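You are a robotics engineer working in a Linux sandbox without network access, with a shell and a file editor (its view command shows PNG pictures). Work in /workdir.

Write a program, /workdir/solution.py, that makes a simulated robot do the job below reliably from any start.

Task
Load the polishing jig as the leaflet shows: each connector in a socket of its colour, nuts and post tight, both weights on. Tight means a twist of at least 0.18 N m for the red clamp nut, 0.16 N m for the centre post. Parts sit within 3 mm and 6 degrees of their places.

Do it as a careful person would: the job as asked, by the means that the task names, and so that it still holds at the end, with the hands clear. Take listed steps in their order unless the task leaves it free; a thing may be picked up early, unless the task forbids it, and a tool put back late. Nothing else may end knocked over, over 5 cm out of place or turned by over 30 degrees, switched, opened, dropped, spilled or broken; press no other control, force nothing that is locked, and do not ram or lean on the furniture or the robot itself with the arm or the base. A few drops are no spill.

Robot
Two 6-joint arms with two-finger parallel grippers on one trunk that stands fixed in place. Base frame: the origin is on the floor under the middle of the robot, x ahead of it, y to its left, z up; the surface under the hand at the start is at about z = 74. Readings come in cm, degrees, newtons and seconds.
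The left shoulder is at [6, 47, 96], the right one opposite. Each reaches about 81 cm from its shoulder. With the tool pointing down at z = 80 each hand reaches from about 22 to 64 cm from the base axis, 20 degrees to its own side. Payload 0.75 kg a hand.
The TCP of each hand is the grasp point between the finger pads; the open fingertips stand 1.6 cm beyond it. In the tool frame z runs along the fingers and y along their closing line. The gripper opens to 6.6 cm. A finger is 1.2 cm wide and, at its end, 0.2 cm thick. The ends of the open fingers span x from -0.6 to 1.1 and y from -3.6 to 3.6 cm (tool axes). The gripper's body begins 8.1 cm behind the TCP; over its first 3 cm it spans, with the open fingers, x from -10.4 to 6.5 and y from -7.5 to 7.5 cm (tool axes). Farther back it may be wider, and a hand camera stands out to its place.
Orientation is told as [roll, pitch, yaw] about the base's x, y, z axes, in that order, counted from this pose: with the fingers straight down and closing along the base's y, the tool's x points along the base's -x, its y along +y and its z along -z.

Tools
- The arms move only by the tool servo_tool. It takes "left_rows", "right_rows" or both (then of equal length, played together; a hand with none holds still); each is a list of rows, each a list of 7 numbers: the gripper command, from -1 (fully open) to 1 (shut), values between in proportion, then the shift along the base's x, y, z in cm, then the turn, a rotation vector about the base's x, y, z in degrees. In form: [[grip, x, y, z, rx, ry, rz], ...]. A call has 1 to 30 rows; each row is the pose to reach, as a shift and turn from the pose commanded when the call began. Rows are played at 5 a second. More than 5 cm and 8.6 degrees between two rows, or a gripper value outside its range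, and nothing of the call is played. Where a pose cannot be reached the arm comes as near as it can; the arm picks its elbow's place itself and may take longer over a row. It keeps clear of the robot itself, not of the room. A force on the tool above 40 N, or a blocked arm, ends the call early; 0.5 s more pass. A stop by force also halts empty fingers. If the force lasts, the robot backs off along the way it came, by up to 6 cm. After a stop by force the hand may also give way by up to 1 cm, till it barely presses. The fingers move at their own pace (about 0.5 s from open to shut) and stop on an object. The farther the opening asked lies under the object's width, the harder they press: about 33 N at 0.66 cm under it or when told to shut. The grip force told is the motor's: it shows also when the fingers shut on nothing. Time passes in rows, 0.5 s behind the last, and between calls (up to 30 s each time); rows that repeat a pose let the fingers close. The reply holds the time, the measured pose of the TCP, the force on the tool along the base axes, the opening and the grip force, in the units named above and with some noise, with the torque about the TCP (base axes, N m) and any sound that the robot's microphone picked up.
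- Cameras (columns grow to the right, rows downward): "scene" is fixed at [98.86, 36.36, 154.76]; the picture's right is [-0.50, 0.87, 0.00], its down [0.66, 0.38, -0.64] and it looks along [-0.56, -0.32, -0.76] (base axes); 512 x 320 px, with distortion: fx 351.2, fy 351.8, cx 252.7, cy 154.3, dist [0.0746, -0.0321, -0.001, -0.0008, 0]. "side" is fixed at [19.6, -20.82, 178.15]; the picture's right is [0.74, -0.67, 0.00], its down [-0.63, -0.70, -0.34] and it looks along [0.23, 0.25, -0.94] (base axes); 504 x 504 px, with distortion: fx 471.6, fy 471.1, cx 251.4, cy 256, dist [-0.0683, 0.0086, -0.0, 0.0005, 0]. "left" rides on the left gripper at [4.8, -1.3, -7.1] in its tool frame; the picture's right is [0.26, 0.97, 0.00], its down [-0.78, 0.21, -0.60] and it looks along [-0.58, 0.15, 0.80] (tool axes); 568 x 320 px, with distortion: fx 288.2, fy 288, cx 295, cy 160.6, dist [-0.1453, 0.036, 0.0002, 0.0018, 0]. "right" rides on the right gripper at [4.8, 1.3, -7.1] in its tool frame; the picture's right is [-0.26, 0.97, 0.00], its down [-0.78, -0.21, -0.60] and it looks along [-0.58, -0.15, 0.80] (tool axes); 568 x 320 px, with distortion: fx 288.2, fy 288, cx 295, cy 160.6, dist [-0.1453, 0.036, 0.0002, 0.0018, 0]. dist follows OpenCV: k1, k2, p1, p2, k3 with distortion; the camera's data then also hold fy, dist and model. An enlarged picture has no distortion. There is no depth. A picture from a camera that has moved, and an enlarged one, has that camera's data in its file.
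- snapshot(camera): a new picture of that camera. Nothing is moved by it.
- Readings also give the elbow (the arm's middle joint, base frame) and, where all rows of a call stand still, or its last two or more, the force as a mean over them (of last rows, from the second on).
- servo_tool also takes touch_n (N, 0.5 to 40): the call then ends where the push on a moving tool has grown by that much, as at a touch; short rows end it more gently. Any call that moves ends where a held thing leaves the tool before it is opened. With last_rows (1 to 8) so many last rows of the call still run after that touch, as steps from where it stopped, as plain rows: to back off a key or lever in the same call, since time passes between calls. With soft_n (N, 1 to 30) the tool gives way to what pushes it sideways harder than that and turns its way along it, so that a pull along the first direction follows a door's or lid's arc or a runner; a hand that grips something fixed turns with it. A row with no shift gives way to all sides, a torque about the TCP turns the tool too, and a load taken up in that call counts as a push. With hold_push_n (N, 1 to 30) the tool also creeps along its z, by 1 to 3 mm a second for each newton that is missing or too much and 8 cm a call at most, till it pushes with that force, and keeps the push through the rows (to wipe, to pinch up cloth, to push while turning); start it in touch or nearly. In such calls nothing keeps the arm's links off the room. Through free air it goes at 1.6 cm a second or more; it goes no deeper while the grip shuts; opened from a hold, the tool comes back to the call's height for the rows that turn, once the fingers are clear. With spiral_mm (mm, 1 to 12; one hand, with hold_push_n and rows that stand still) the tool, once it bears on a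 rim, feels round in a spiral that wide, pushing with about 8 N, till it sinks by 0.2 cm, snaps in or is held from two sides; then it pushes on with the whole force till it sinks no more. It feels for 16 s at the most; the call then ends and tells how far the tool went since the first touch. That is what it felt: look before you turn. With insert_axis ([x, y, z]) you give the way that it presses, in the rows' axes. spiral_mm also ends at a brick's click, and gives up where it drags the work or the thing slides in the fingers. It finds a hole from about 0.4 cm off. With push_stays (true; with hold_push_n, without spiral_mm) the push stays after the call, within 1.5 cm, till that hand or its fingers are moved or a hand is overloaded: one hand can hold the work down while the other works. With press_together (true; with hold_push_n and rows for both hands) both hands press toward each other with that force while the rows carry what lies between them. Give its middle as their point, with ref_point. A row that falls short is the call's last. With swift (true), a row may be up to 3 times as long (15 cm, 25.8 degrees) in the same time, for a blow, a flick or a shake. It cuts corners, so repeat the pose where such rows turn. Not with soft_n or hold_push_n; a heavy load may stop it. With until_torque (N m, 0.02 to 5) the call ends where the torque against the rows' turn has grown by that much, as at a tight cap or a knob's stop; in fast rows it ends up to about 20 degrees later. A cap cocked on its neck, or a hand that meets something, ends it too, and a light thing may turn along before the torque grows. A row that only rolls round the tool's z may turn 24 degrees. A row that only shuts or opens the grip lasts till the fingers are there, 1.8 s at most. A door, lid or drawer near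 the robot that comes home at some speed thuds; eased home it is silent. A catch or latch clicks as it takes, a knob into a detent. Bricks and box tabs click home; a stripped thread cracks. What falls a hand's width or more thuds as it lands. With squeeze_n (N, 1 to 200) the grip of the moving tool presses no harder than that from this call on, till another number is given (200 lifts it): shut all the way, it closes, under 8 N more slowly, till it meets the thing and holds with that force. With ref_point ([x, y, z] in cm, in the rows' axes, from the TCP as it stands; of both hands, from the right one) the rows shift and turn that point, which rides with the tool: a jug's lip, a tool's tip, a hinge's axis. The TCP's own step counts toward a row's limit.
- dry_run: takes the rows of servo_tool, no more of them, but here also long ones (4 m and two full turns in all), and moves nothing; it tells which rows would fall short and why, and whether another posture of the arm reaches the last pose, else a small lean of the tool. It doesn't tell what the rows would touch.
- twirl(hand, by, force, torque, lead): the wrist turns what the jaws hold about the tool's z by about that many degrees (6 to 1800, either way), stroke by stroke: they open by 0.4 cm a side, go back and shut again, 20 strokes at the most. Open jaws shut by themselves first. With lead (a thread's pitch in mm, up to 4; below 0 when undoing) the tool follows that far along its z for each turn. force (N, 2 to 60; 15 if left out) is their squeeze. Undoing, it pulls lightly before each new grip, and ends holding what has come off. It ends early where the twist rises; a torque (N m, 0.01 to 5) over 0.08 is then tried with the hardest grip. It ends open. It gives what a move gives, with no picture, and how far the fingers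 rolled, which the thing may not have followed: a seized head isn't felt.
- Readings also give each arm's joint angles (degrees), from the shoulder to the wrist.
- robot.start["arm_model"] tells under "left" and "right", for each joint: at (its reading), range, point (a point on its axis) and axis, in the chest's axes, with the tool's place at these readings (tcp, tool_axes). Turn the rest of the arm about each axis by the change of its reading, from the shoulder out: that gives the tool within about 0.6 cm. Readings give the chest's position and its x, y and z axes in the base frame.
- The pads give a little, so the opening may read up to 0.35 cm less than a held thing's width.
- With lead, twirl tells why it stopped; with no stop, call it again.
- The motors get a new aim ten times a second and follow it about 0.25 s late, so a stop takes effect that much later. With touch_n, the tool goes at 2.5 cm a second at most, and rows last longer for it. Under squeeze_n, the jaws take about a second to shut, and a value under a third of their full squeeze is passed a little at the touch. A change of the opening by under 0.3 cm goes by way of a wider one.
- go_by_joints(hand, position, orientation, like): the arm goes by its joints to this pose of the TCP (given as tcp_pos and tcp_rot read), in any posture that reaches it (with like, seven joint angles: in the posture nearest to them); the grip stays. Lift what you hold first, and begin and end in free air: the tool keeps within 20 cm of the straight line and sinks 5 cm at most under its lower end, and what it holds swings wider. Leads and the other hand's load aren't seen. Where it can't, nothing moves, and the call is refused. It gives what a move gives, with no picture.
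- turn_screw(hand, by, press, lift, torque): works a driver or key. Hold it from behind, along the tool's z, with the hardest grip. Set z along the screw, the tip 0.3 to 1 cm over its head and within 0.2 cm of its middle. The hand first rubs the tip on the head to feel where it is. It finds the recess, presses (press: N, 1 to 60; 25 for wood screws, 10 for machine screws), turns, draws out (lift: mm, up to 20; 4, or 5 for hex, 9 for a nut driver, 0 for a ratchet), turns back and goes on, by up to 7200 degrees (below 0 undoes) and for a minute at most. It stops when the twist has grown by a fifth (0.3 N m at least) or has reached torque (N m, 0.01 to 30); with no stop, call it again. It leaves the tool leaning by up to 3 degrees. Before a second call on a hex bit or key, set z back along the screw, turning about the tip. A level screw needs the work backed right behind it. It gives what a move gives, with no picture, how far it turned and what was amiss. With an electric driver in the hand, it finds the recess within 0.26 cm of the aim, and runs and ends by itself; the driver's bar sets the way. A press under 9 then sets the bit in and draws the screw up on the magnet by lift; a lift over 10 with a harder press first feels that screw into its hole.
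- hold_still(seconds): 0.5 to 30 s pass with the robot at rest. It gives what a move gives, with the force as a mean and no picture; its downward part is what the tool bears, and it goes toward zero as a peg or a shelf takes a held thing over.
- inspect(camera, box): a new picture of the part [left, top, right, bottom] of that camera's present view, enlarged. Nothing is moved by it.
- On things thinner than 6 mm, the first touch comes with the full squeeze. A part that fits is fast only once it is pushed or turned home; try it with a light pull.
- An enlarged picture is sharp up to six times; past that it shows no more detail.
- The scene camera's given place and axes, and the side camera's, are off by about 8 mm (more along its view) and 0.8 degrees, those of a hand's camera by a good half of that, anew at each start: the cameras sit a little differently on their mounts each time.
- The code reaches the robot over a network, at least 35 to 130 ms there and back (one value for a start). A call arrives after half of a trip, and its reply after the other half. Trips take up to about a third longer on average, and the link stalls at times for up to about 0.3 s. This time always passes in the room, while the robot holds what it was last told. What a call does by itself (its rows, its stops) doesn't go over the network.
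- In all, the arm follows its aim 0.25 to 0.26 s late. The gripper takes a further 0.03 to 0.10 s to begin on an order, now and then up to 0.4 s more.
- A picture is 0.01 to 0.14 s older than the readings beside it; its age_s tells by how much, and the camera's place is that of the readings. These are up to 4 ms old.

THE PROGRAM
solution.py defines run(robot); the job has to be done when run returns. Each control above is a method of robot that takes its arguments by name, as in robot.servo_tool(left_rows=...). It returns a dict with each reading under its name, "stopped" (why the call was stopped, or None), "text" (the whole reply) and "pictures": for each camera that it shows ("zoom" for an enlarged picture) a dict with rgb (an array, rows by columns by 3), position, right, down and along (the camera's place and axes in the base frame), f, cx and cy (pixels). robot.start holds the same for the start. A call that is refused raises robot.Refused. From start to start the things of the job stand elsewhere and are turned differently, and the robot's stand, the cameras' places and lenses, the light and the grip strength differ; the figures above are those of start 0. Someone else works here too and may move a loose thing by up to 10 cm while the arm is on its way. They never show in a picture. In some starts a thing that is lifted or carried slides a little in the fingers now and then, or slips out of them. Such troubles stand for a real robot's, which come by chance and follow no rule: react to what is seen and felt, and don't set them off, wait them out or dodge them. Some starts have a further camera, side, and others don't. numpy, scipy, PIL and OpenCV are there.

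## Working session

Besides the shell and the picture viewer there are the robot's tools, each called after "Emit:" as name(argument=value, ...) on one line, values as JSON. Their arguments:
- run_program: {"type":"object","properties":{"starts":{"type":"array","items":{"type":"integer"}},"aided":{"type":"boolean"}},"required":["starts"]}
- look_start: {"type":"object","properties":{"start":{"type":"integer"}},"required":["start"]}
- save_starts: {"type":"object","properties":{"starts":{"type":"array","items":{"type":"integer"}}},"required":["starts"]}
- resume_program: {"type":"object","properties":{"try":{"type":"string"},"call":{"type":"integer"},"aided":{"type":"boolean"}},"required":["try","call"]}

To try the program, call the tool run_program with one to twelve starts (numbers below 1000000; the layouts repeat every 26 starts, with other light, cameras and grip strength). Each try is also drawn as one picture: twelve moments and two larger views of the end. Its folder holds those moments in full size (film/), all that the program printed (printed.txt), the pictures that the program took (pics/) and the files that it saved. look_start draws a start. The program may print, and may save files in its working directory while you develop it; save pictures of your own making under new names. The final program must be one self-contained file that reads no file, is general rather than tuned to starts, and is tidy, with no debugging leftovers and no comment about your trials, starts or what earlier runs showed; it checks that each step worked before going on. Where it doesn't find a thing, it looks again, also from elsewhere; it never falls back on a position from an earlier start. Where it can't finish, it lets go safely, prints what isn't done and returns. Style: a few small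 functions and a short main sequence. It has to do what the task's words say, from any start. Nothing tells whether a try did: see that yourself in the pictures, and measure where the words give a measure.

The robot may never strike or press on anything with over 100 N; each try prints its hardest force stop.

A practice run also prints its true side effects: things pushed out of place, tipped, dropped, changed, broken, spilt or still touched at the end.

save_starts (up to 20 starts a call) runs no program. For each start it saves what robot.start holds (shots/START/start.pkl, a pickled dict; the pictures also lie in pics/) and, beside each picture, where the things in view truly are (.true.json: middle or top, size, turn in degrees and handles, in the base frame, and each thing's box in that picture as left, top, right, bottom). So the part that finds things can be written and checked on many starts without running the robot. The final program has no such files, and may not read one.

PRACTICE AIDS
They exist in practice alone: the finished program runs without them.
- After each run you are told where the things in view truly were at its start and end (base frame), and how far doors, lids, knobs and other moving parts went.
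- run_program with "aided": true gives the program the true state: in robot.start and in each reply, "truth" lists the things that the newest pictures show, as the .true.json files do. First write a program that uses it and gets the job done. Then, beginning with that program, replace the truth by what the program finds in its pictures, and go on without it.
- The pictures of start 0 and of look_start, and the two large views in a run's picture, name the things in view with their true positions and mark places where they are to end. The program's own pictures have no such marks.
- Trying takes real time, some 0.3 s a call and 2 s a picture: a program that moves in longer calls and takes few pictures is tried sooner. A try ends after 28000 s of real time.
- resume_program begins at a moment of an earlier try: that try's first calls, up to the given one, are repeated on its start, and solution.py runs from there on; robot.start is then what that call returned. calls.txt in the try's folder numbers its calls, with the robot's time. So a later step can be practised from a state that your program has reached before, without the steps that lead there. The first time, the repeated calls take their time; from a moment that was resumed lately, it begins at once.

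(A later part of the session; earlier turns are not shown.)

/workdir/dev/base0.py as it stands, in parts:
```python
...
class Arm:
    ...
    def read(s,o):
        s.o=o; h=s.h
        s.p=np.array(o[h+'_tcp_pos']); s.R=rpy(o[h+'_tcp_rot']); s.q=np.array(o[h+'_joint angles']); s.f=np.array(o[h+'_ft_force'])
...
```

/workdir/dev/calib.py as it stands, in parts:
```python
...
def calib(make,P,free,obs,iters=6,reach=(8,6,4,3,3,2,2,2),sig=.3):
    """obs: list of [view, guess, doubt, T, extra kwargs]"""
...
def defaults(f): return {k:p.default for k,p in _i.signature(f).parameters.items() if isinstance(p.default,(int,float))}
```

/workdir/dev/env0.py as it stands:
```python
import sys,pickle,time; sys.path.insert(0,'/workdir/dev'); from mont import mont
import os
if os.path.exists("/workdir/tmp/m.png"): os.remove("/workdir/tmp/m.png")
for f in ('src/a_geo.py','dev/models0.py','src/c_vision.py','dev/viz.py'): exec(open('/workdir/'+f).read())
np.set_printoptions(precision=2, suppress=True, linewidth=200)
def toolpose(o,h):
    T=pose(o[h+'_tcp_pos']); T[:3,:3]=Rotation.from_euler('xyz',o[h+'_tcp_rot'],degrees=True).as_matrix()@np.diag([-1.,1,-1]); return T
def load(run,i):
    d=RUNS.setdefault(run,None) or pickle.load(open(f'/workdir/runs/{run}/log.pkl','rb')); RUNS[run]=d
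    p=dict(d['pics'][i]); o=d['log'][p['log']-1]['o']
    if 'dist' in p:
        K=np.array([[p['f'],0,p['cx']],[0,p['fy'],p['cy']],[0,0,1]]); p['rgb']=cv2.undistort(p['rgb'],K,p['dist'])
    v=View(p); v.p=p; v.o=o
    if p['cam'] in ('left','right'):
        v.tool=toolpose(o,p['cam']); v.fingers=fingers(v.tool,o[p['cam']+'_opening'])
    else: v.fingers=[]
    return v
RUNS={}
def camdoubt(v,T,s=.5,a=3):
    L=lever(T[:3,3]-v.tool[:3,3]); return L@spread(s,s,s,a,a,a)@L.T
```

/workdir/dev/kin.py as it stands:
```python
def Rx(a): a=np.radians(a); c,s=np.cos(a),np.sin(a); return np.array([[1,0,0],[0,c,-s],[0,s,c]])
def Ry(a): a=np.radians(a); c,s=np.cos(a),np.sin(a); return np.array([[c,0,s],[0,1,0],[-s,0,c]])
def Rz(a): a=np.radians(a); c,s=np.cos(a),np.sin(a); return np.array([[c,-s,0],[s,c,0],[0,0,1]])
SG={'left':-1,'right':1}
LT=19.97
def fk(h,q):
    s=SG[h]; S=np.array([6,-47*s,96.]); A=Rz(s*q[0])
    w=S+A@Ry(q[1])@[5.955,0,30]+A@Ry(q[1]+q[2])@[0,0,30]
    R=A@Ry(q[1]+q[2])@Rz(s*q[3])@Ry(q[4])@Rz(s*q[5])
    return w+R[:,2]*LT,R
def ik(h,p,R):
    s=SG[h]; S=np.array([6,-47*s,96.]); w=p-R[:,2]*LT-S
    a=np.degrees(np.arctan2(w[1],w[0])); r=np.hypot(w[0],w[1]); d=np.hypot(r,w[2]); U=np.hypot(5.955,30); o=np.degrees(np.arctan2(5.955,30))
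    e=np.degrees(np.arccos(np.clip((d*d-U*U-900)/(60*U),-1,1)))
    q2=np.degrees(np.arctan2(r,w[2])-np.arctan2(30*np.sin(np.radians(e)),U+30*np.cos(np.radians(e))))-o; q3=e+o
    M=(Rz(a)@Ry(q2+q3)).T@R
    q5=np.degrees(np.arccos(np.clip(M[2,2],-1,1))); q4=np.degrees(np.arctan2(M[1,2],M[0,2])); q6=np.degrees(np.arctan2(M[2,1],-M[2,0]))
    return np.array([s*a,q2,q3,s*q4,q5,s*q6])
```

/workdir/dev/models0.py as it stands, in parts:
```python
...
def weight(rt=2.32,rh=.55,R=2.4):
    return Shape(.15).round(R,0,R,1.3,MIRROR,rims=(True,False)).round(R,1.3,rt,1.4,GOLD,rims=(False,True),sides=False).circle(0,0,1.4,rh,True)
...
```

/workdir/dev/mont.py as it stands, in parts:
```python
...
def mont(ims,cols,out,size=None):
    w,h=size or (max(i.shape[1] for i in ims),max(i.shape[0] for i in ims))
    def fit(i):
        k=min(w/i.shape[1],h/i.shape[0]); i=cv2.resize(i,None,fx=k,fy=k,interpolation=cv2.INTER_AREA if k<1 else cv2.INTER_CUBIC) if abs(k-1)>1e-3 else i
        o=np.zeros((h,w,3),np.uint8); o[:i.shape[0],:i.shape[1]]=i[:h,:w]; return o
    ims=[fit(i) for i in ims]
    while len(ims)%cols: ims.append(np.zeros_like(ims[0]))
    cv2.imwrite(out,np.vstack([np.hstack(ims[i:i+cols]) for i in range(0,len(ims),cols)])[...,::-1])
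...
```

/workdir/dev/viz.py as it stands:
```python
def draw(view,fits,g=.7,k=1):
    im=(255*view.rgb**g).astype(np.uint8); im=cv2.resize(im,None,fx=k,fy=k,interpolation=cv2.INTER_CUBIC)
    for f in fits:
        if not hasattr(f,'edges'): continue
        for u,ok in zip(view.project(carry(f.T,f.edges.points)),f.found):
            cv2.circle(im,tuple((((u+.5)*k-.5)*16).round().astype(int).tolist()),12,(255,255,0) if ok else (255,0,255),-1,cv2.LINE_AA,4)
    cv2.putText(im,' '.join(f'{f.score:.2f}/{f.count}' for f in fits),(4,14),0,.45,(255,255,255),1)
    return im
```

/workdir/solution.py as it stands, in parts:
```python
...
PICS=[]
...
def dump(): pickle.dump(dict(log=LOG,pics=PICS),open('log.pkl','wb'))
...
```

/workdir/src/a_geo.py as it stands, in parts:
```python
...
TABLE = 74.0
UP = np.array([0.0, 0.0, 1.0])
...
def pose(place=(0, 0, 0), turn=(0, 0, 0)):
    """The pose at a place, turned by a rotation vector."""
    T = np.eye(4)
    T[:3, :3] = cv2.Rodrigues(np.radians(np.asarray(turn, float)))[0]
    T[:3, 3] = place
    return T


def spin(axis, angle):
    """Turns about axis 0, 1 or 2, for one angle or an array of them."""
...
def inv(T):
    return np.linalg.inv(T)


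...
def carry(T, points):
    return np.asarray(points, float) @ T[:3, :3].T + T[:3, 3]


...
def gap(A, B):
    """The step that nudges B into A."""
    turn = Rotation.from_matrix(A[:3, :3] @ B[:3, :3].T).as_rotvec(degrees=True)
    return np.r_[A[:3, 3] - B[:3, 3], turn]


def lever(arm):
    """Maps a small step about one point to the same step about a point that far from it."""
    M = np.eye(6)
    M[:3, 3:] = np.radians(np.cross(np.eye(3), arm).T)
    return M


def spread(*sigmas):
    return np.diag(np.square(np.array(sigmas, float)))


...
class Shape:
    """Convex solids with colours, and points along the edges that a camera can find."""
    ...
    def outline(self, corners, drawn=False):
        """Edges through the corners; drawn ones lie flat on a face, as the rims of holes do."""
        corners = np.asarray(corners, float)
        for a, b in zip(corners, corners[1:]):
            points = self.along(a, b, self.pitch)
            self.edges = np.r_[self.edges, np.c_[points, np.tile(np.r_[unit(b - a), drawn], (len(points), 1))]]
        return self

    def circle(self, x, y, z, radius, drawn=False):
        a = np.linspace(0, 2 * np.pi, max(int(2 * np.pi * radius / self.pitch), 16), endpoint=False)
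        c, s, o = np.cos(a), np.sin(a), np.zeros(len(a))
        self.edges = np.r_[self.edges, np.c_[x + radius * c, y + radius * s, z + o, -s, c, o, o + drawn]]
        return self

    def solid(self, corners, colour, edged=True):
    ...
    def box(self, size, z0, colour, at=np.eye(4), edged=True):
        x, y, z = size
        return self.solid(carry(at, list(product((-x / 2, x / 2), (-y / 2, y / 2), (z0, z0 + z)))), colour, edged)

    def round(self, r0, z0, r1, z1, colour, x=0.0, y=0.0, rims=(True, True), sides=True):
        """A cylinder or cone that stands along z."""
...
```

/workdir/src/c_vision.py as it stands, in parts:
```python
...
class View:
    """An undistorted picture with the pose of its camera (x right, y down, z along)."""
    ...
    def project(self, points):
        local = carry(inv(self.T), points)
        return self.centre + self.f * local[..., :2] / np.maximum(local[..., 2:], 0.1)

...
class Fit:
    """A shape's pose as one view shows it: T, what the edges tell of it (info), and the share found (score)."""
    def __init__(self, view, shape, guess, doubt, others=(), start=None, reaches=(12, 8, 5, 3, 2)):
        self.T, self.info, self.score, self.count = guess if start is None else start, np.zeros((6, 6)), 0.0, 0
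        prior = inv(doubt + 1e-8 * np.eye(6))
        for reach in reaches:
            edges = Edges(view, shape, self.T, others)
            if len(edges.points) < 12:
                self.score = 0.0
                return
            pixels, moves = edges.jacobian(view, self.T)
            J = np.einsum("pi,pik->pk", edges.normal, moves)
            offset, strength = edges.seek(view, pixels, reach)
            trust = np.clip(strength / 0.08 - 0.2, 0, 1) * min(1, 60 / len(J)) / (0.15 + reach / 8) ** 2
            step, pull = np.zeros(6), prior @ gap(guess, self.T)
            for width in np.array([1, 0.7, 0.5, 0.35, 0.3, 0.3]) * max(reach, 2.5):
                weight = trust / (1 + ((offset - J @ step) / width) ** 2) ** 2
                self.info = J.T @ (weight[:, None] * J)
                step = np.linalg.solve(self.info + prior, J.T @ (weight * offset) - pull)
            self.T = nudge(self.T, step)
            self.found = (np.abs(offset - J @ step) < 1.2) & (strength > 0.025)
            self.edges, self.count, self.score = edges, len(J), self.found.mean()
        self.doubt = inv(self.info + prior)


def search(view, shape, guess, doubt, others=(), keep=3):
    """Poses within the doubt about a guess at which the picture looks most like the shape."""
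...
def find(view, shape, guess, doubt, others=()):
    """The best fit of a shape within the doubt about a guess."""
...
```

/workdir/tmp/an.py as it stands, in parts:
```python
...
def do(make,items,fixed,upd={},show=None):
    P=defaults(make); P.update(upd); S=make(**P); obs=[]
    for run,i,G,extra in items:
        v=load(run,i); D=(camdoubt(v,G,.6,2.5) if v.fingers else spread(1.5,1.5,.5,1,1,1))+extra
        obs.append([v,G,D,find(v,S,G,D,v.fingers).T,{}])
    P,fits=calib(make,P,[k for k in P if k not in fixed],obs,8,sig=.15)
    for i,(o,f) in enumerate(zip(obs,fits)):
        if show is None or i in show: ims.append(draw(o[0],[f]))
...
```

View /workdir/tmp/m.png

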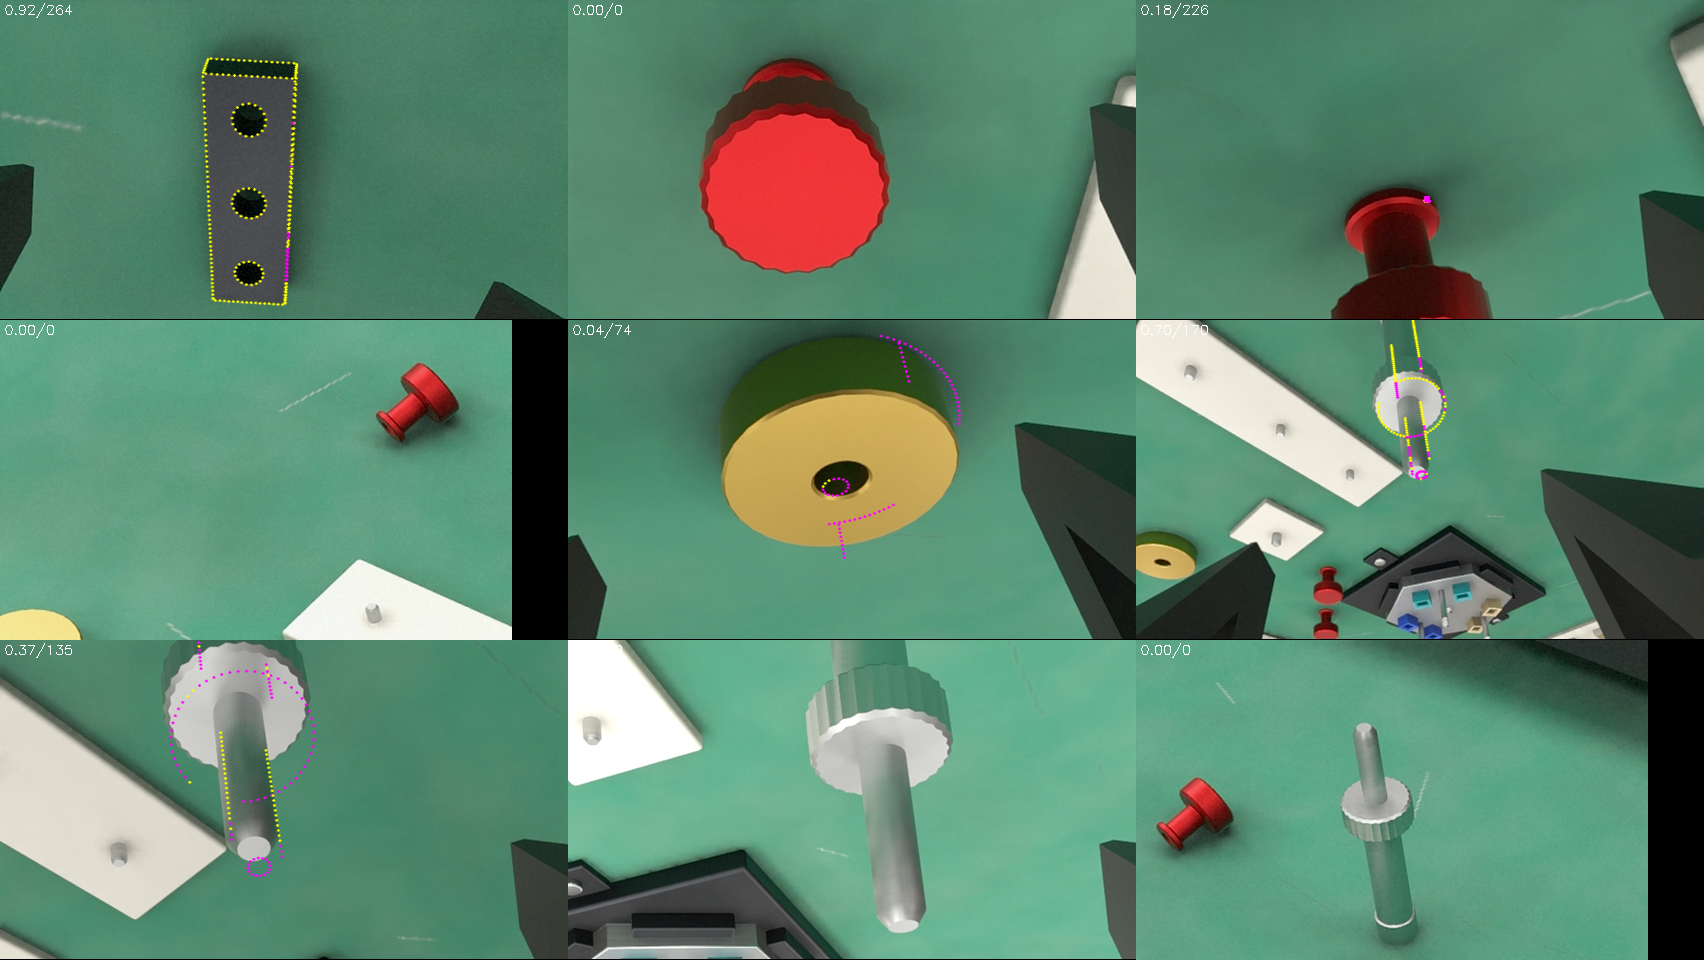

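```bash
cd /workdir; cat > tmp/b.py <<'E'
exec(open('dev/env0.py').read())
v=load('008_start0',23); W=pose((53.3,-37.1,74)); S=weight(); D=camdoubt(v,W,.6,2.5)
print(v.project(W[:3,3]), np.sqrt(np.diag(D)))
f=Fit(v,S,W,D,v.fingers); print(f.score,f.count,gap(f.T,W))
for s in search(v,S,W,D,v.fingers):
    f=Fit(v,S,W,D,v.fingers,s); print(gap(s,W),f.score,f.count,gap(f.T,W))
print(len(S.planes),S.firsts,len(S.edges))
E
python3 tmp/b.py
```

```text
[282.25 140.55] [0.64 0.65 0.62 2.5  2.5  2.5 ]
0.07065217391304347 184 [  0.38  -0.18  -0.05 -13.08  -4.48   0.81]
[ 0.46 -0.24 -1.3  -0.96  1.58 -0.44] 0.5815217391304348 184 [ 0.38 -0.22 -1.32 -0.74  3.56 -5.71]
[ 0.41 -0.19 -1.3   0.23  3.71 -2.69] 0.6195652173913043 184 [  0.38  -0.22  -1.32  -2.78   2.73 -73.53]
[ 0.24 -0.21 -1.2   1.19  3.65  3.89] 0.5869565217391305 184 [  0.38  -0.22  -1.33   4.04   2.35 137.4 ]
44 [0, 22] 220
```

```bash
cd /workdir; sed -i 's/J.T @ (weight \* offset) - pull/J.T @ (weight * offset) + pull/' src/c_vision.py; sed -i 's/camdoubt(v,G,.6,2.5)/camdoubt(v,G,1.,2.5)/' tmp/an.py; python3 tmp/an.py
```

```text
{'d': (1.91, 0.007), 'r': (0.344, 0.004), 'rc': (0.374, 0.006)} [0.93]
{'rf': (0.783, 0.005), 'hf': (0.179, 0.006), 'rs': (0.536, 0.004), 'hs': (1.874, 0.007), 'rh': (1.276, 0.006), 'rt': (1.196, 0.007), 'hc': (2.8, 0.15)} [0.75, 0.97, 0.86, 0.91, 0.86, 0.89, 0.91]
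{'rh': (0.61, 0.003), 'R': (2.339, 0.006)} [0.9, 0.82]
{'rf': (0.809, 0.015), 'hf': (0.871, 0.069), 'rb': (0.789, 0.005), 'h0': (6.708, 0.027), 'h1': (7.68, 0.023), 'rc': (1.48, 0.007), 'rt': (1.372, 0.006), 'rr': (0.493, 0.003), 'h2': (11.286, 0.022), 'r2': (0.297, 0.004)} [0.86, 0.84, 0.96, 0.87, 0.81, 0.82]
```

View /workdir/tmp/m.png

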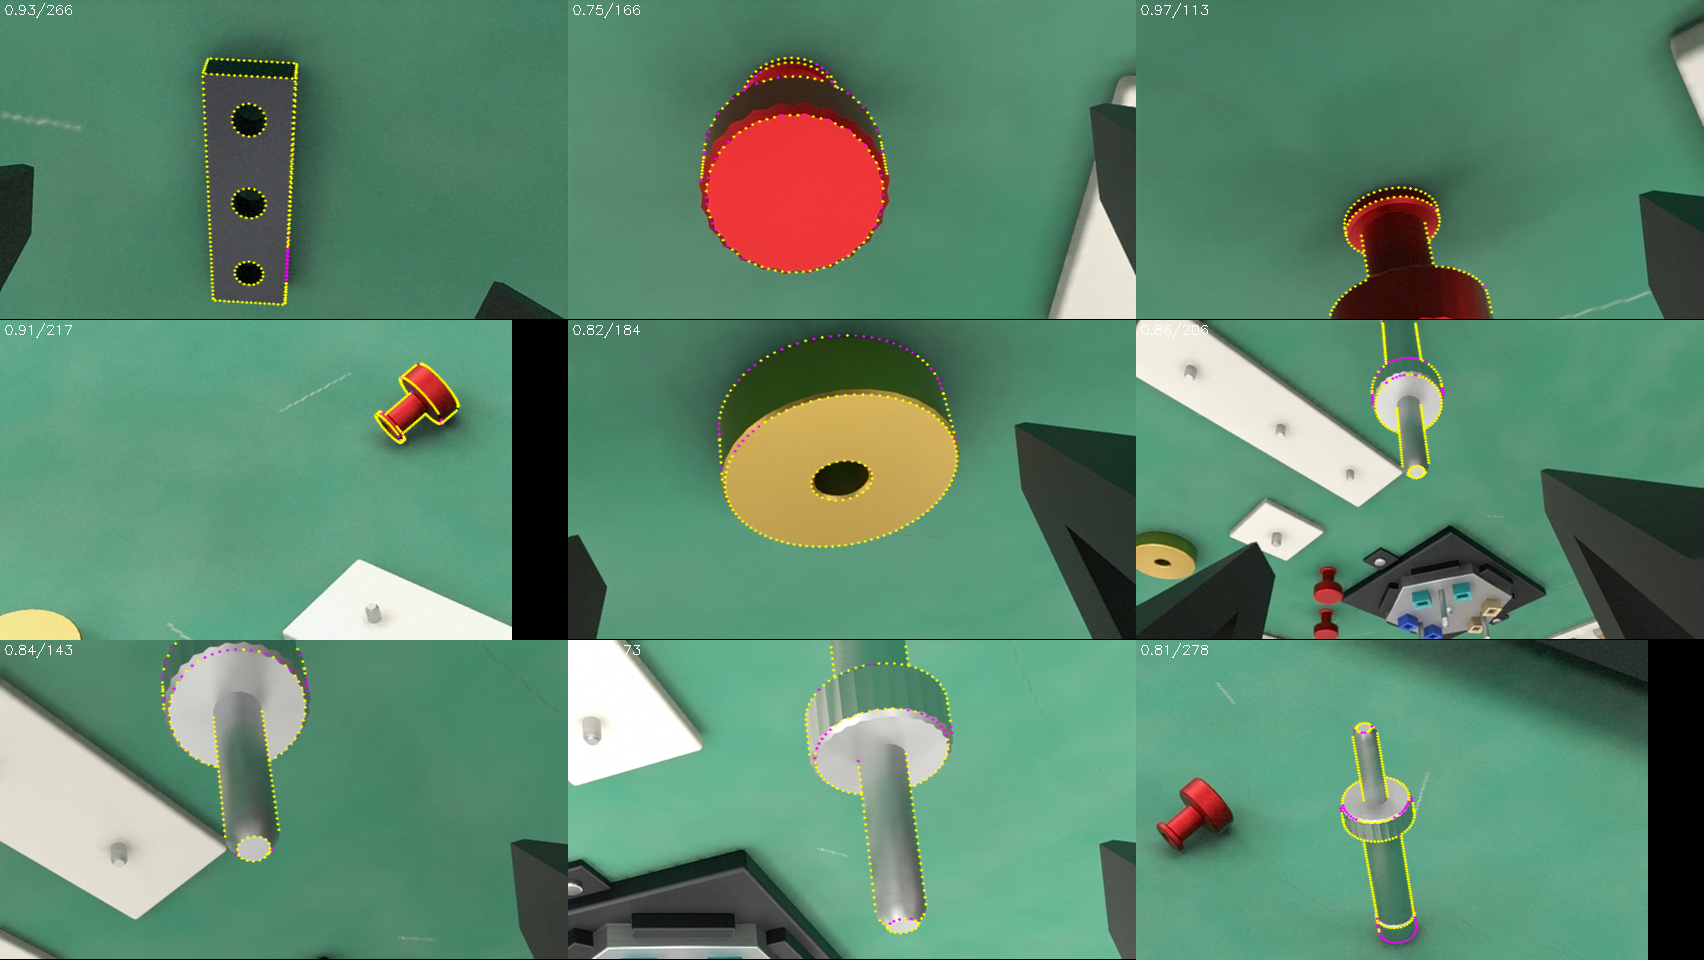

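```bash
cd /workdir; cat >> dev/models0.py <<'E'
def pair(tipx0=-.3,tipx1=.75,tz=1.6,ty=.15,y0=0.,xa=-2.45,xb=2.1,yi=.7,yo=2.3,yib=.55,yob=2.1,opening=None):
    s=Shape(.08)
    for k in (1,-1):
        V=np.array([(x,y,tz) for x in (tipx0,tipx1) for y in (y0,y0+ty)]+[(xa,yi,-5.6),(xa,yo+.6,-5.6),(xb,yib,-3.6),(xb,yob,-3.6)])
        V=(V+[0,opening/2,0])*[1,k,1]
        s.solid(V,BLACK,False)
        for a,b in ((0,2),(2,3),(1,3),(0,4),(2,6),(3,7)):
            e=V[b] if b<4 else V[a]+(V[b]-V[a])*3.5/(tz-V[b][2])
            s.outline([V[a],e])
    return s
E
cat > tmp/an.py <<'E'
exec(open('dev/env0.py').read()); exec(open('dev/calib.py').read())
ims=[]
for h,rng in (('left',range(8,20,2)),('right',range(20,32,2))):
    P=defaults(pair); obs=[]
    for i in rng:
        v=load('010_start0',i); v.fingers=[]; w=v.o[h+'_opening']; print(w,end=' ')
        G=v.tool; D=spread(.5,.5,.5,.5,.5,.5)
        if w>1: obs.append([v,G,D,find(v,pair(opening=w),G,D).T,dict(opening=w)])
    P,fits=calib(pair,P,[k for k in P if k not in('tz','tipx1','xa')],obs,8)
    for o,f in zip(obs,fits): print(gap(inv(o[1])@f.T,np.eye(4)))
    ims+=[draw(o[0],[f],.5) for o,f in zip(obs,fits)][0:4:3]
mont(ims,2,'tmp/m.png')
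E
python3 tmp/an.py
```

```text
6.6 5.01 3.3 1.71 0.81 0.0 {'tipx0': (-0.282, 0.011), 'ty': (0.166, 0.01), 'y0': (0.041, 0.018), 'xb': (1.86, 0.033), 'yi': (0.604, 0.018), 'yo': (2.3, 0.3), 'yib': (0.146, 0.03), 'yob': (2.219, 0.069)} [0.97, 0.98, 0.98, 1.0]
[-0.07 -0.25  0.21  0.39  0.61  0.41]
[-0.07 -0.23  0.32  0.13  0.29  0.39]
[-0.13 -0.26  0.38 -0.08  0.12  0.24]
[-0.23 -0.23  0.65  0.09 -0.23  0.55]
6.6 5.01 3.3 1.71 0.81 0.0 {'tipx0': (-0.262, 0.011), 'ty': (0.16, 0.011), 'y0': (-0.001, 0.016), 'xb': (1.872, 0.027), 'yi': (0.608, 0.017), 'yo': (2.3, 0.3), 'yib': (0.503, 0.03), 'yob': (2.294, 0.051)} [0.98, 0.98, 0.98, 0.99]
[-0.22 -0.58  0.77  0.29  0.41 -0.29]
[-0.24 -0.58  0.8   0.57  0.36 -0.09]
[-0.25 -0.58  0.8   0.78  0.27  0.04]
[-0.23 -0.58  0.82  0.52  0.07 -0.34]
```

View /workdir/tmp/m.png

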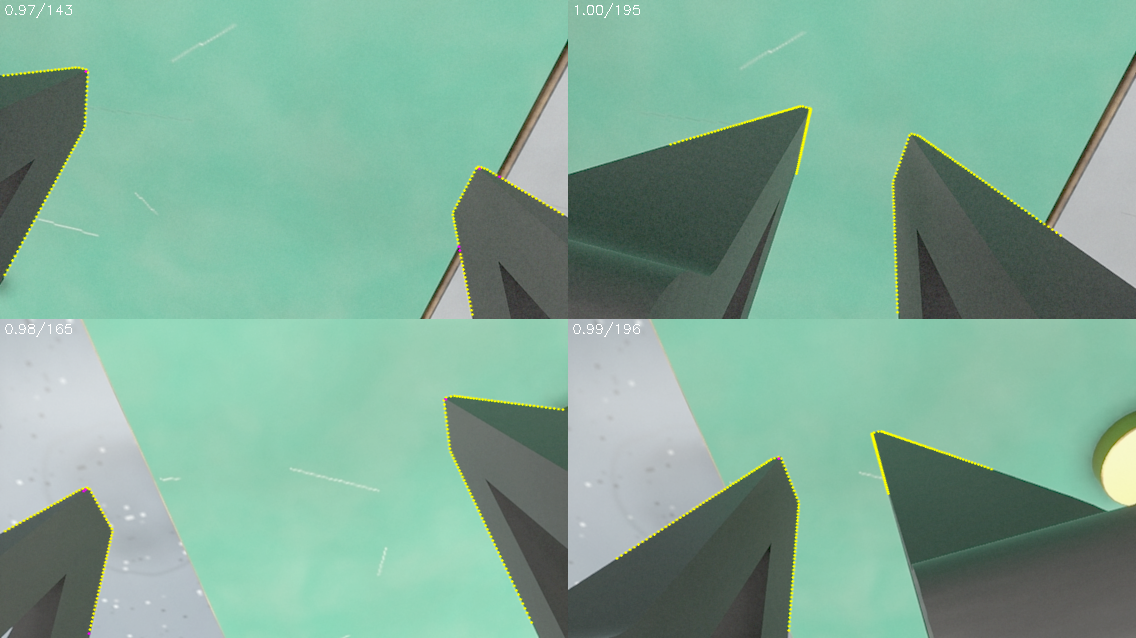

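```bash
cd /workdir; cat > tmp/an.py <<'E'
exec(open('dev/env0.py').read()); exec(open('dev/calib.py').read())
P=defaults(pair); P.update(tipx0=-.27,ty=.16,xb=1.87,yi=.605,yib=.437,yob=2.27); S=pair(**P,opening=6.6)
for h in ('left','right'):
    E=[];N=[];obs=[]
    for s in range(26):
        o=pickle.load(open(f'shots/{s}/start.pkl','rb')); p=dict(o['pictures'][h])
        K=np.array([[p['f'],0,p['cx']],[0,p['fy'],p['cy']],[0,0,1]]); p['rgb']=cv2.undistort(p['rgb'],K,p['dist'])
        v=View(p); v.fingers=[]; G=toolpose(o,h); L=lever(G[:3,3]-v.T[:3,3]); D=L@spread(.5,.5,.5,.5,.5,.5)@L.T
        f=find(v,S,G,D); E.append(np.r_[gap(inv(G)@f.T,np.eye(4)),f.score]); N.append(gap(inv(G)@v.T,pose(turn=(0,0,0))))
    E=np.array(E); print(h,E.mean(0),E.std(0),E.min(0),E.max(0),sep='\n'); print(np.mean(N,0).round(3).tolist(),np.std(N,0), p['dist'],p['cx'],p['cy'])
E
python3 tmp/an.py
```

```text
left
[ 0.19  0.01 -0.18  0.03  0.37  0.31  0.94]
[0.42 0.29 0.51 0.31 0.32 0.77 0.04]
[-0.68 -0.45 -0.99 -0.46 -0.29 -1.31  0.87]
[1.03 1.05 0.91 0.87 1.32 2.23 0.99]
[4.797, -1.264, -7.083, -31.149, -23.992, 72.445] [0.03 0.02 0.04 0.06 0.05 0.06] [-0.15  0.04  0.    0.    0.  ] 295.0 160.6
right
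[ 0.08  0.06 -0.13  0.07  0.3   0.07  0.93]
[0.37 0.25 0.4  0.35 0.2  0.48 0.04]
[-0.6  -0.53 -1.05 -0.69 -0.03 -0.4   0.82]
[0.98 0.48 0.66 0.8  0.73 1.82 1.  ]
[4.797, 1.28, -7.1, -25.68, -33.38, 100.798] [0.02 0.03 0.02 0.05 0.06 0.06] [-0.15  0.04  0.    0.    0.  ] 295.0 160.6
```

```bash
cd /workdir; cat > src/b_models.py <<'E'


# ---------------------------------------------------------------- the things of the job

GREEN, WHITE, GREY = np.array([0.2, 0.5, 0.35]), np.array([0.85, 0.85, 0.83]), np.array([0.75, 0.76, 0.74])
BLACK, RED, GOLD = np.array([0.14, 0.14, 0.15]), np.array([0.85, 0.1, 0.1]), np.array([0.9, 0.75, 0.3])
MIRROR = np.full(3, np.nan)
PLASTIC = {"blue": np.array([0.15, 0.22, 0.8]), "beige": np.array([0.85, 0.73, 0.5]),
           "teal": np.array([0.1, 0.62, 0.62])}

PLATE_TOP = TABLE + 2.2
STATIONS = {colour: spin(2, 120 * k) @ pose((3.8, 0, 0)) @ spin(2, 90) for k, colour in enumerate(PLASTIC)}
SOCKETS = [pose((x, 0, 0)) for x in (-1.9, 1.9)]
HOLDERS = [pose((x, y, 0.6)) for x, y in product((-3.6, 0, 3.6), (-2, 2))]


def rectangle(x, y, z):
    return np.array([(-x, -y, z), (x, -y, z), (x, y, z), (-x, y, z), (-x, -y, z)]) * [0.5, 0.5, 1]


def jig_shape():
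    """The plate in its nest; the origin is the middle of its top, with the blue station along x."""
    rim = [carry(spin(2, a), (6.4, 0, 0)) for a in range(30, 391, 60)]
    shape = Shape(0.15).solid([p - UP * z for p in rim[:6] for z in (0, 1.2)], WHITE, False).outline(rim)
    shape.box((15, 15, 1), -2.2, BLACK, edged=False).box((2.4, 19.6, 0.7), -2.2, BLACK, edged=False)
    for colour, station in STATIONS.items():
        for socket in SOCKETS:
            shape.box((1.57, 1.41, 1.1), 0, PLASTIC[colour], station @ socket)
            shape.outline(carry(station @ socket, rectangle(1.19, 1.03, 1.1)), drawn=True)
        x, y = station[:2, 3]
        shape.round(0.28, 0, 0.28, 3.78, MIRROR, x, y, (False, False)).circle(x, y, 3.87, 0.2, drawn=True)
    return shape.round(0.39, 0, 0.39, 0.42, MIRROR, rims=(False, False))


def rack_shape():
    shape = Shape(0.15).box((12.3, 8.9, 0.6), 0, WHITE)
    for holder in HOLDERS:
        shape.box((1.62, 1.45, 0.8), 0, WHITE * 0.9, holder)
    return shape


def connector_shape(colour):
    return Shape(0.07).box((0.97, 0.8, 2.48), 0, colour).round(0.32, 2.48, 0.16, 4.6, GREY, rims=(False, True))


def bar_shape():
    shape = Shape(0.1).box((5.6, 1.8, 0.8), 0, BLACK)
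    for (x, radius), z in product(((-1.9, 0.345), (0, 0.375), (1.9, 0.345)), (0, 0.8)):
        shape.circle(x, 0, z, radius, drawn=True)
    return shape


def nut_shape():
    shape = Shape(0.09).round(0.79, 0.02, 0.79, 0.22, RED).round(0.54, 0.22, 0.54, 1.87, RED, rims=(False, False))
    return shape.round(1.28, 1.87, 1.28, 2.8, RED).round(1.28, 2.8, 1.2, 2.9, RED, rims=(False, True), sides=False)


def post_shape():
    shape = Shape(0.14).round(0.85, 0, 0.85, 0.85, MIRROR).round(0.79, 0.85, 0.79, 6.7, MIRROR, rims=(False, False))
    shape.round(1.48, 6.7, 1.48, 7.58, MIRROR, rims=(True, False))
    shape.round(1.48, 7.58, 1.37, 7.68, WHITE, rims=(False, True), sides=False)
    shape.round(0.49, 7.68, 0.49, 11.25, MIRROR, rims=(False, False))
    return shape.round(0.49, 11.25, 0.3, 11.6, MIRROR, rims=(False, True), sides=False)


def weight_shape():
    shape = Shape(0.14).round(2.39, 0.06, 2.39, 1.32, MIRROR, rims=(True, False))
    shape.round(2.39, 1.32, 2.33, 1.4, GOLD, rims=(False, True), sides=False)
    return shape.circle(0, 0, 1.4, 0.61, drawn=True).circle(0, 0, 0, 0.61, drawn=True)


JIG, RACK = jig_shape(), rack_shape()
SHAPES = {"bar": bar_shape(), "nut": nut_shape(), "post": post_shape(), "weight": weight_shape(),
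          **{name: connector_shape(colour) for name, colour in PLASTIC.items()}}


# ---------------------------------------------------------------- the gripper, in its tool frame

OPEN = 6.6
TIP = np.array([0.34, 0, 1.55])


def finger_shape():
    """The finger on the +y side, with its inner tip edge at y = 0."""
    tip = np.array([(x, y, TIP[2]) for x in (-0.17, 0.85) for y in (0, 0.16)])
    root = np.array([(-2.35, 0.605, -5.65), (-2.35, 3.0, -5.65), (1.97, 0.437, -3.65), (1.97, 2.27, -3.65)])
    shape = Shape(0.08).solid(np.r_[tip, root], BLACK, False)
    shape.solid([(x, y, z) for x, z in ((-2.4, -7.5), (-2.4, -5.6), (2, -3.65), (3.05, -4.8), (3.05, -5.8), (2, -7.5))
                 for y in (0.5, 2.7)], BLACK, False)
    shape.outline(tip[[0, 2, 3, 1]])
    for k in (0, 2, 3):
        shape.outline([tip[k], tip[k] + (root[k] - tip[k]) * 3.5 / (tip[k, 2] - root[k, 2])])
    return shape


def palm_shape(side):
    """Rail, wrist and both cameras."""
    shape = Shape(0.3).box((4.4, 15, 3.2), -10.6, BLACK, edged=False).box((6.5, 7, 13), -23, BLACK, edged=False)
    shape.box((5, 4.6, 4.4), -13.8, BLACK, pose((-7.9, 0, 0)), False)
    return shape.box((4.6, 2.2, 2.2), -8.8, BLACK, pose((4.3, 1.4 * side, 0)), False)


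FINGER = finger_shape()
MIRRORED = np.diag([1.0, -1, 1, 1])


def fingers(tool, opening):
    return [(FINGER, tool @ side @ pose((0, opening / 2, 0))) for side in (np.eye(4), MIRRORED)]
E
cat > dev/e5.py <<'E'
import pickle,time
np.set_printoptions(precision=2, suppress=True, linewidth=200)
def toolpose(o,h):
    T=pose(o[h+'_tcp_pos']); T[:3,:3]=Rotation.from_euler('xyz',o[h+'_tcp_rot'],degrees=True).as_matrix()@np.diag([-1.,1,-1]); return T
def FK(h,q): p,R=fk(h,q); T=pose(p); T[:3,:3]=R; return T
def IK(h,T): return ik(h,T[:3,3],T[:3,:3])
LOG=[];PICS=[]
class A:
    def __init__(s,r,h):
        s.r=r;s.h=h; k=1 if h=='left' else -1
        s.c=IK(h,pose((36,44*k,100))@np.diag([-1.,1,-1,1]))
        o=r.go_by_joints(hand=h,position=[36,44*k,100],orientation=[0,0,0]); s.read(o); print(h,s.q-s.c,o['time_s'])
    def read(s,o): s.o=o; s.q=IK(s.h,toolpose(o,s.h))
    def to(s,c,n=None,tag=''):
        n=n or int(np.abs(c-s.c).max()/4)+1
        P=[s.c+(c-s.c)*i/n for i in range(1,n+1)]
        for i in range(0,n,30):
            T0=FK(s.h,s.c); q0=s.q
            o=s.r.servo_tool(**{s.h+'_rows':[[-1.]+gap(FK(s.h,q),T0).tolist() for q in P[i:i+30]]}); c0=s.c; s.c=P[i:i+30][-1]; s.read(o)
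            if o['stopped'] or 'out of reach' in o['text']: raise RuntimeError(o['text'])
            LOG.append(dict(h=s.h,c=s.c,c0=c0,q0=q0,q=s.q,tag=tag,o={k:v for k,v in o.items() if k!='pictures'}))
    def pic(s,box,tag=''):
        p=dict(s.r.inspect(camera=s.h,box=box)['pictures']['zoom']); p.update(cam=s.h,tag=tag,log=len(LOG)); PICS.append(p)
def run(robot):
    try: run1(robot)
    finally: pickle.dump(dict(log=LOG,pics=PICS),open('log.pkl','wb'))
def run1(robot):
    rng=np.random.default_rng(1)
    y=robot.start['left_tcp_pos'][1]
    J=np.array([51,2,77.]) if y>20 else np.array([51,-8,77.])
    arms=[A(robot,h) for h in ('left','right')]
    for a in arms:
        home=a.c.copy(); a.to(home); a.pic([160,50,420,200],'fingers'); h0=np.degrees(np.arctan2(J[1]+47*SG[a.h],J[0]-6)); poses=[]
        while len(poses)<14:
            hd=h0+rng.uniform(-60,60); th=rng.uniform(5,42); roll=rng.choice([0,0,rng.uniform(-90,90)]); z=rng.uniform(89,94)
            T=spin(2,hd)@spin(1,-th)@np.diag([-1.,1,-1,1])@spin(2,roll); T[:3,3]=J-T[:3,2]*(z-J[2])/np.cos(np.radians(th))+T[:3,0]*4
            q=IK(a.h,T)
            if q[4]>15 and q[2]>25 and q[1]<62 and abs(q[5])<160 and T[2,3]>87.5: poses.append(q)
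        poses.sort(key=lambda q:q[5])
        for i,q in enumerate(poses):
            a.to(q,tag='big'); a.pic([60,0,508,252],'big')
            if i in (2,7,11):
                lag=np.array([[.15,.6,-.4,.1,.1,.1],[-.15,-.6,-1.3,-.1,-.1,-.1]])
                for k in range(14):
                    e=rng.choice([.15,.3,.6,1.],6)*rng.choice([-1,1],6); s=(e<0).astype(int); g=a.q+e
                    a.to(g+lag[s,range(6)],1,'small'); LOG[-1]['g']=g
                    lag[s,range(6)]+=.5*(g-a.q)
                    if i==7: a.pic([60,0,508,252],'small')
        a.to(home)
    t=time.time(); a.pic([0,0,568,320]); print(PICS[-1]['f'],PICS[-1]['rgb'].shape,time.time()-t)
E
cat src/a_geo.py src/b_models.py src/c_vision.py dev/kin.py dev/e5.py > solution.py; sed -i 's#dev/models0.py#src/b_models.py#' dev/env0.py
```

```text
(no output)
```

Emit:
run_program(starts=[0,4], aided=true)

```text
start 0: the program ran to its end; ended at 161 s after 178 calls; force stops 0; side effects: none; picture: runs/011_start0/film.png
truly, at the start (base frame, cm): blue stub connector middle [44.1, 27.7, 76.9], turned -92.0 degrees; blue stub connector middle [48.0, 24.0, 76.9], turned -92.0 degrees; clamp bar middle [26.8, 18.7, 74.4], turned -125.0 degrees; beige stub connector middle [44.0, 24.1, 76.9], turned -92.0 degrees; beige stub connector middle [48.2, 31.2, 76.9], turned -92.0 degrees; clamp bar middle [62.1, 34.4, 74.4], turned -115.0 degrees; teal stub connector middle [44.2, 31.3, 76.9], turned -92.0 degrees; teal stub connector middle [48.1, 27.6, 76.9], turned -92.0 degrees; clamp bar middle [59.2, 19.3, 74.4], turned 163.0 degrees; ring weight middle [61.5, -21.2, 74.7], turned -85.0 degrees; ring weight middle [53.3, -37.1, 74.7], turned 66.0 degrees; red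 clamp nut middle [61.9, -4.7, 75.4], turned 28.0 degrees; red clamp nut middle [43.1, -34.7, 75.4], turned -76.0 degrees; red clamp nut middle [55.7, -9.3, 75.4], turned -154.0 degrees; centre post middle [34.7, -21.3, 79.8], turned -75.0 degrees; connector rack middle [46.1, 27.7, 74.7], turned -92.0 degrees
truly, at the end (base frame, cm): blue stub connector middle [44.1, 27.7, 76.9], turned -92.0 degrees; blue stub connector middle [48.0, 24.0, 76.9], turned -92.0 degrees; clamp bar middle [26.8, 18.7, 74.4], turned -125.0 degrees; beige stub connector middle [44.0, 24.1, 76.9], turned -92.0 degrees; beige stub connector middle [48.2, 31.2, 76.9], turned -92.0 degrees; clamp bar middle [62.1, 34.4, 74.4], turned -115.0 degrees; teal stub connector middle [44.2, 31.3, 76.9], turned -92.0 degrees; teal stub connector middle [48.1, 27.6, 76.9], turned -92.0 degrees; clamp bar middle [59.2, 19.3, 74.4], turned 163.0 degrees; ring weight middle [61.5, -21.2, 74.7], turned -85.0 degrees; ring weight middle [53.3, -37.1, 74.7], turned 66.0 degrees; red clamp nut middle [61.9, -4.7, 75.4], turned 28.0 degrees; red clamp nut middle [43.1, -34.7, 75.4], turned -76.0 degrees; red clamp nut middle [55.7, -9.3, 75.4], turned -154.0 degrees; centre post middle [34.7, -21.3, 79.8], turned -75.0 degrees; connector rack middle [46.1, 27.7, 74.7], turned -92.0 degrees
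left [ 0.24  1.65 -0.21 -0.03  0.18  0.25] 1.4
right [ 0.24  1.74 -0.21 -0.02  0.18  0.24] 3.3
244.0 (319, 568, 3) 1.473970890045166

start 4: the program ran to its end; ended at 152 s after 177 calls; force stops 0; side effects: none; picture: runs/011_start4/film.png
truly, at the start (base frame, cm): blue stub connector middle [49.1, 13.4, 76.9], turned -103.0 degrees; blue stub connector middle [52.1, 8.9, 76.9], turned -103.0 degrees; clamp bar middle [34.5, 11.4, 74.4], turned -7.0 degrees; beige stub connector middle [48.3, 9.9, 76.9], turned -103.0 degrees; beige stub connector middle [53.8, 16.0, 76.9], turned -103.0 degrees; clamp bar middle [32.3, 4.9, 74.4], turned 34.0 degrees; teal stub connector middle [49.9, 16.9, 76.9], turned -103.0 degrees; teal stub connector middle [53.0, 12.4, 76.9], turned -103.0 degrees; clamp bar middle [35.9, -5.2, 74.4], turned 10.0 degrees; ring weight middle [36.3, -20.0, 74.7], turned -43.0 degrees; ring weight middle [68.3, -37.0, 74.7], turned -120.0 degrees; red clamp nut middle [38.2, 4.6, 75.4], turned 99.0 degrees; red clamp nut middle [52.3, -42.6, 75.4], turned -64.0 degrees; red clamp nut middle [36.5, -27.8, 75.4], turned -67.0 degrees; centre post middle [60.2, -19.5, 79.8], turned -50.0 degrees; jig plate middle [51.0, -8.0, 77.5], turned -90.0 degrees
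truly, at the end (base frame, cm): blue stub connector middle [49.1, 13.4, 76.9], turned -103.0 degrees; blue stub connector middle [52.1, 8.9, 76.9], turned -103.0 degrees; clamp bar middle [34.5, 11.4, 74.4], turned -7.0 degrees; beige stub connector middle [48.3, 9.9, 76.9], turned -103.0 degrees; beige stub connector middle [53.8, 16.0, 76.9], turned -103.0 degrees; clamp bar middle [32.3, 4.9, 74.4], turned 34.0 degrees; teal stub connector middle [49.9, 16.9, 76.9], turned -103.0 degrees; teal stub connector middle [53.0, 12.4, 76.9], turned -103.0 degrees; clamp bar middle [35.9, -5.2, 74.4], turned 10.0 degrees; ring weight middle [36.3, -20.0, 74.7], turned -43.0 degrees; ring weight middle [68.3, -37.0, 74.7], turned -120.0 degrees; red clamp nut middle [38.2, 4.6, 75.4], turned 99.0 degrees; red clamp nut middle [52.3, -42.6, 75.4], turned -64.0 degrees; red clamp nut middle [36.5, -27.8, 75.4], turned -67.0 degrees; centre post middle [60.2, -19.5, 79.8], turned -50.0 degrees; nut board middle [44.5, -31.5, 74.6], turned -90.0 degrees
left [ 0.28  1.63 -0.33 -0.02  0.41  0.28] 2.0
right [ 0.18  1.58 -0.05 -0.05 -0.02  0.09] 3.6
244.0 (319, 568, 3) 1.426218032836914
```

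```bash
cd /workdir; ls -ld --time-style=full-iso runs/01[1-9]*/* | grep -E 'log.pkl|solution'
```

```text
-rw-r--r-- 1 agent agent 32604325 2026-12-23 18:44:20.930774429 +0000 runs/011_start0/log.pkl
-rw-r--r-- 1 agent agent    24978 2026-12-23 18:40:56.354883628 +0000 runs/011_start0/solution.py
-rw-r--r-- 1 agent agent 32600570 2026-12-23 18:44:17.654774290 +0000 runs/011_start4/log.pkl
-rw-r--r-- 1 agent agent    24978 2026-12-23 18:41:01.022959727 +0000 runs/011_start4/solution.py
```

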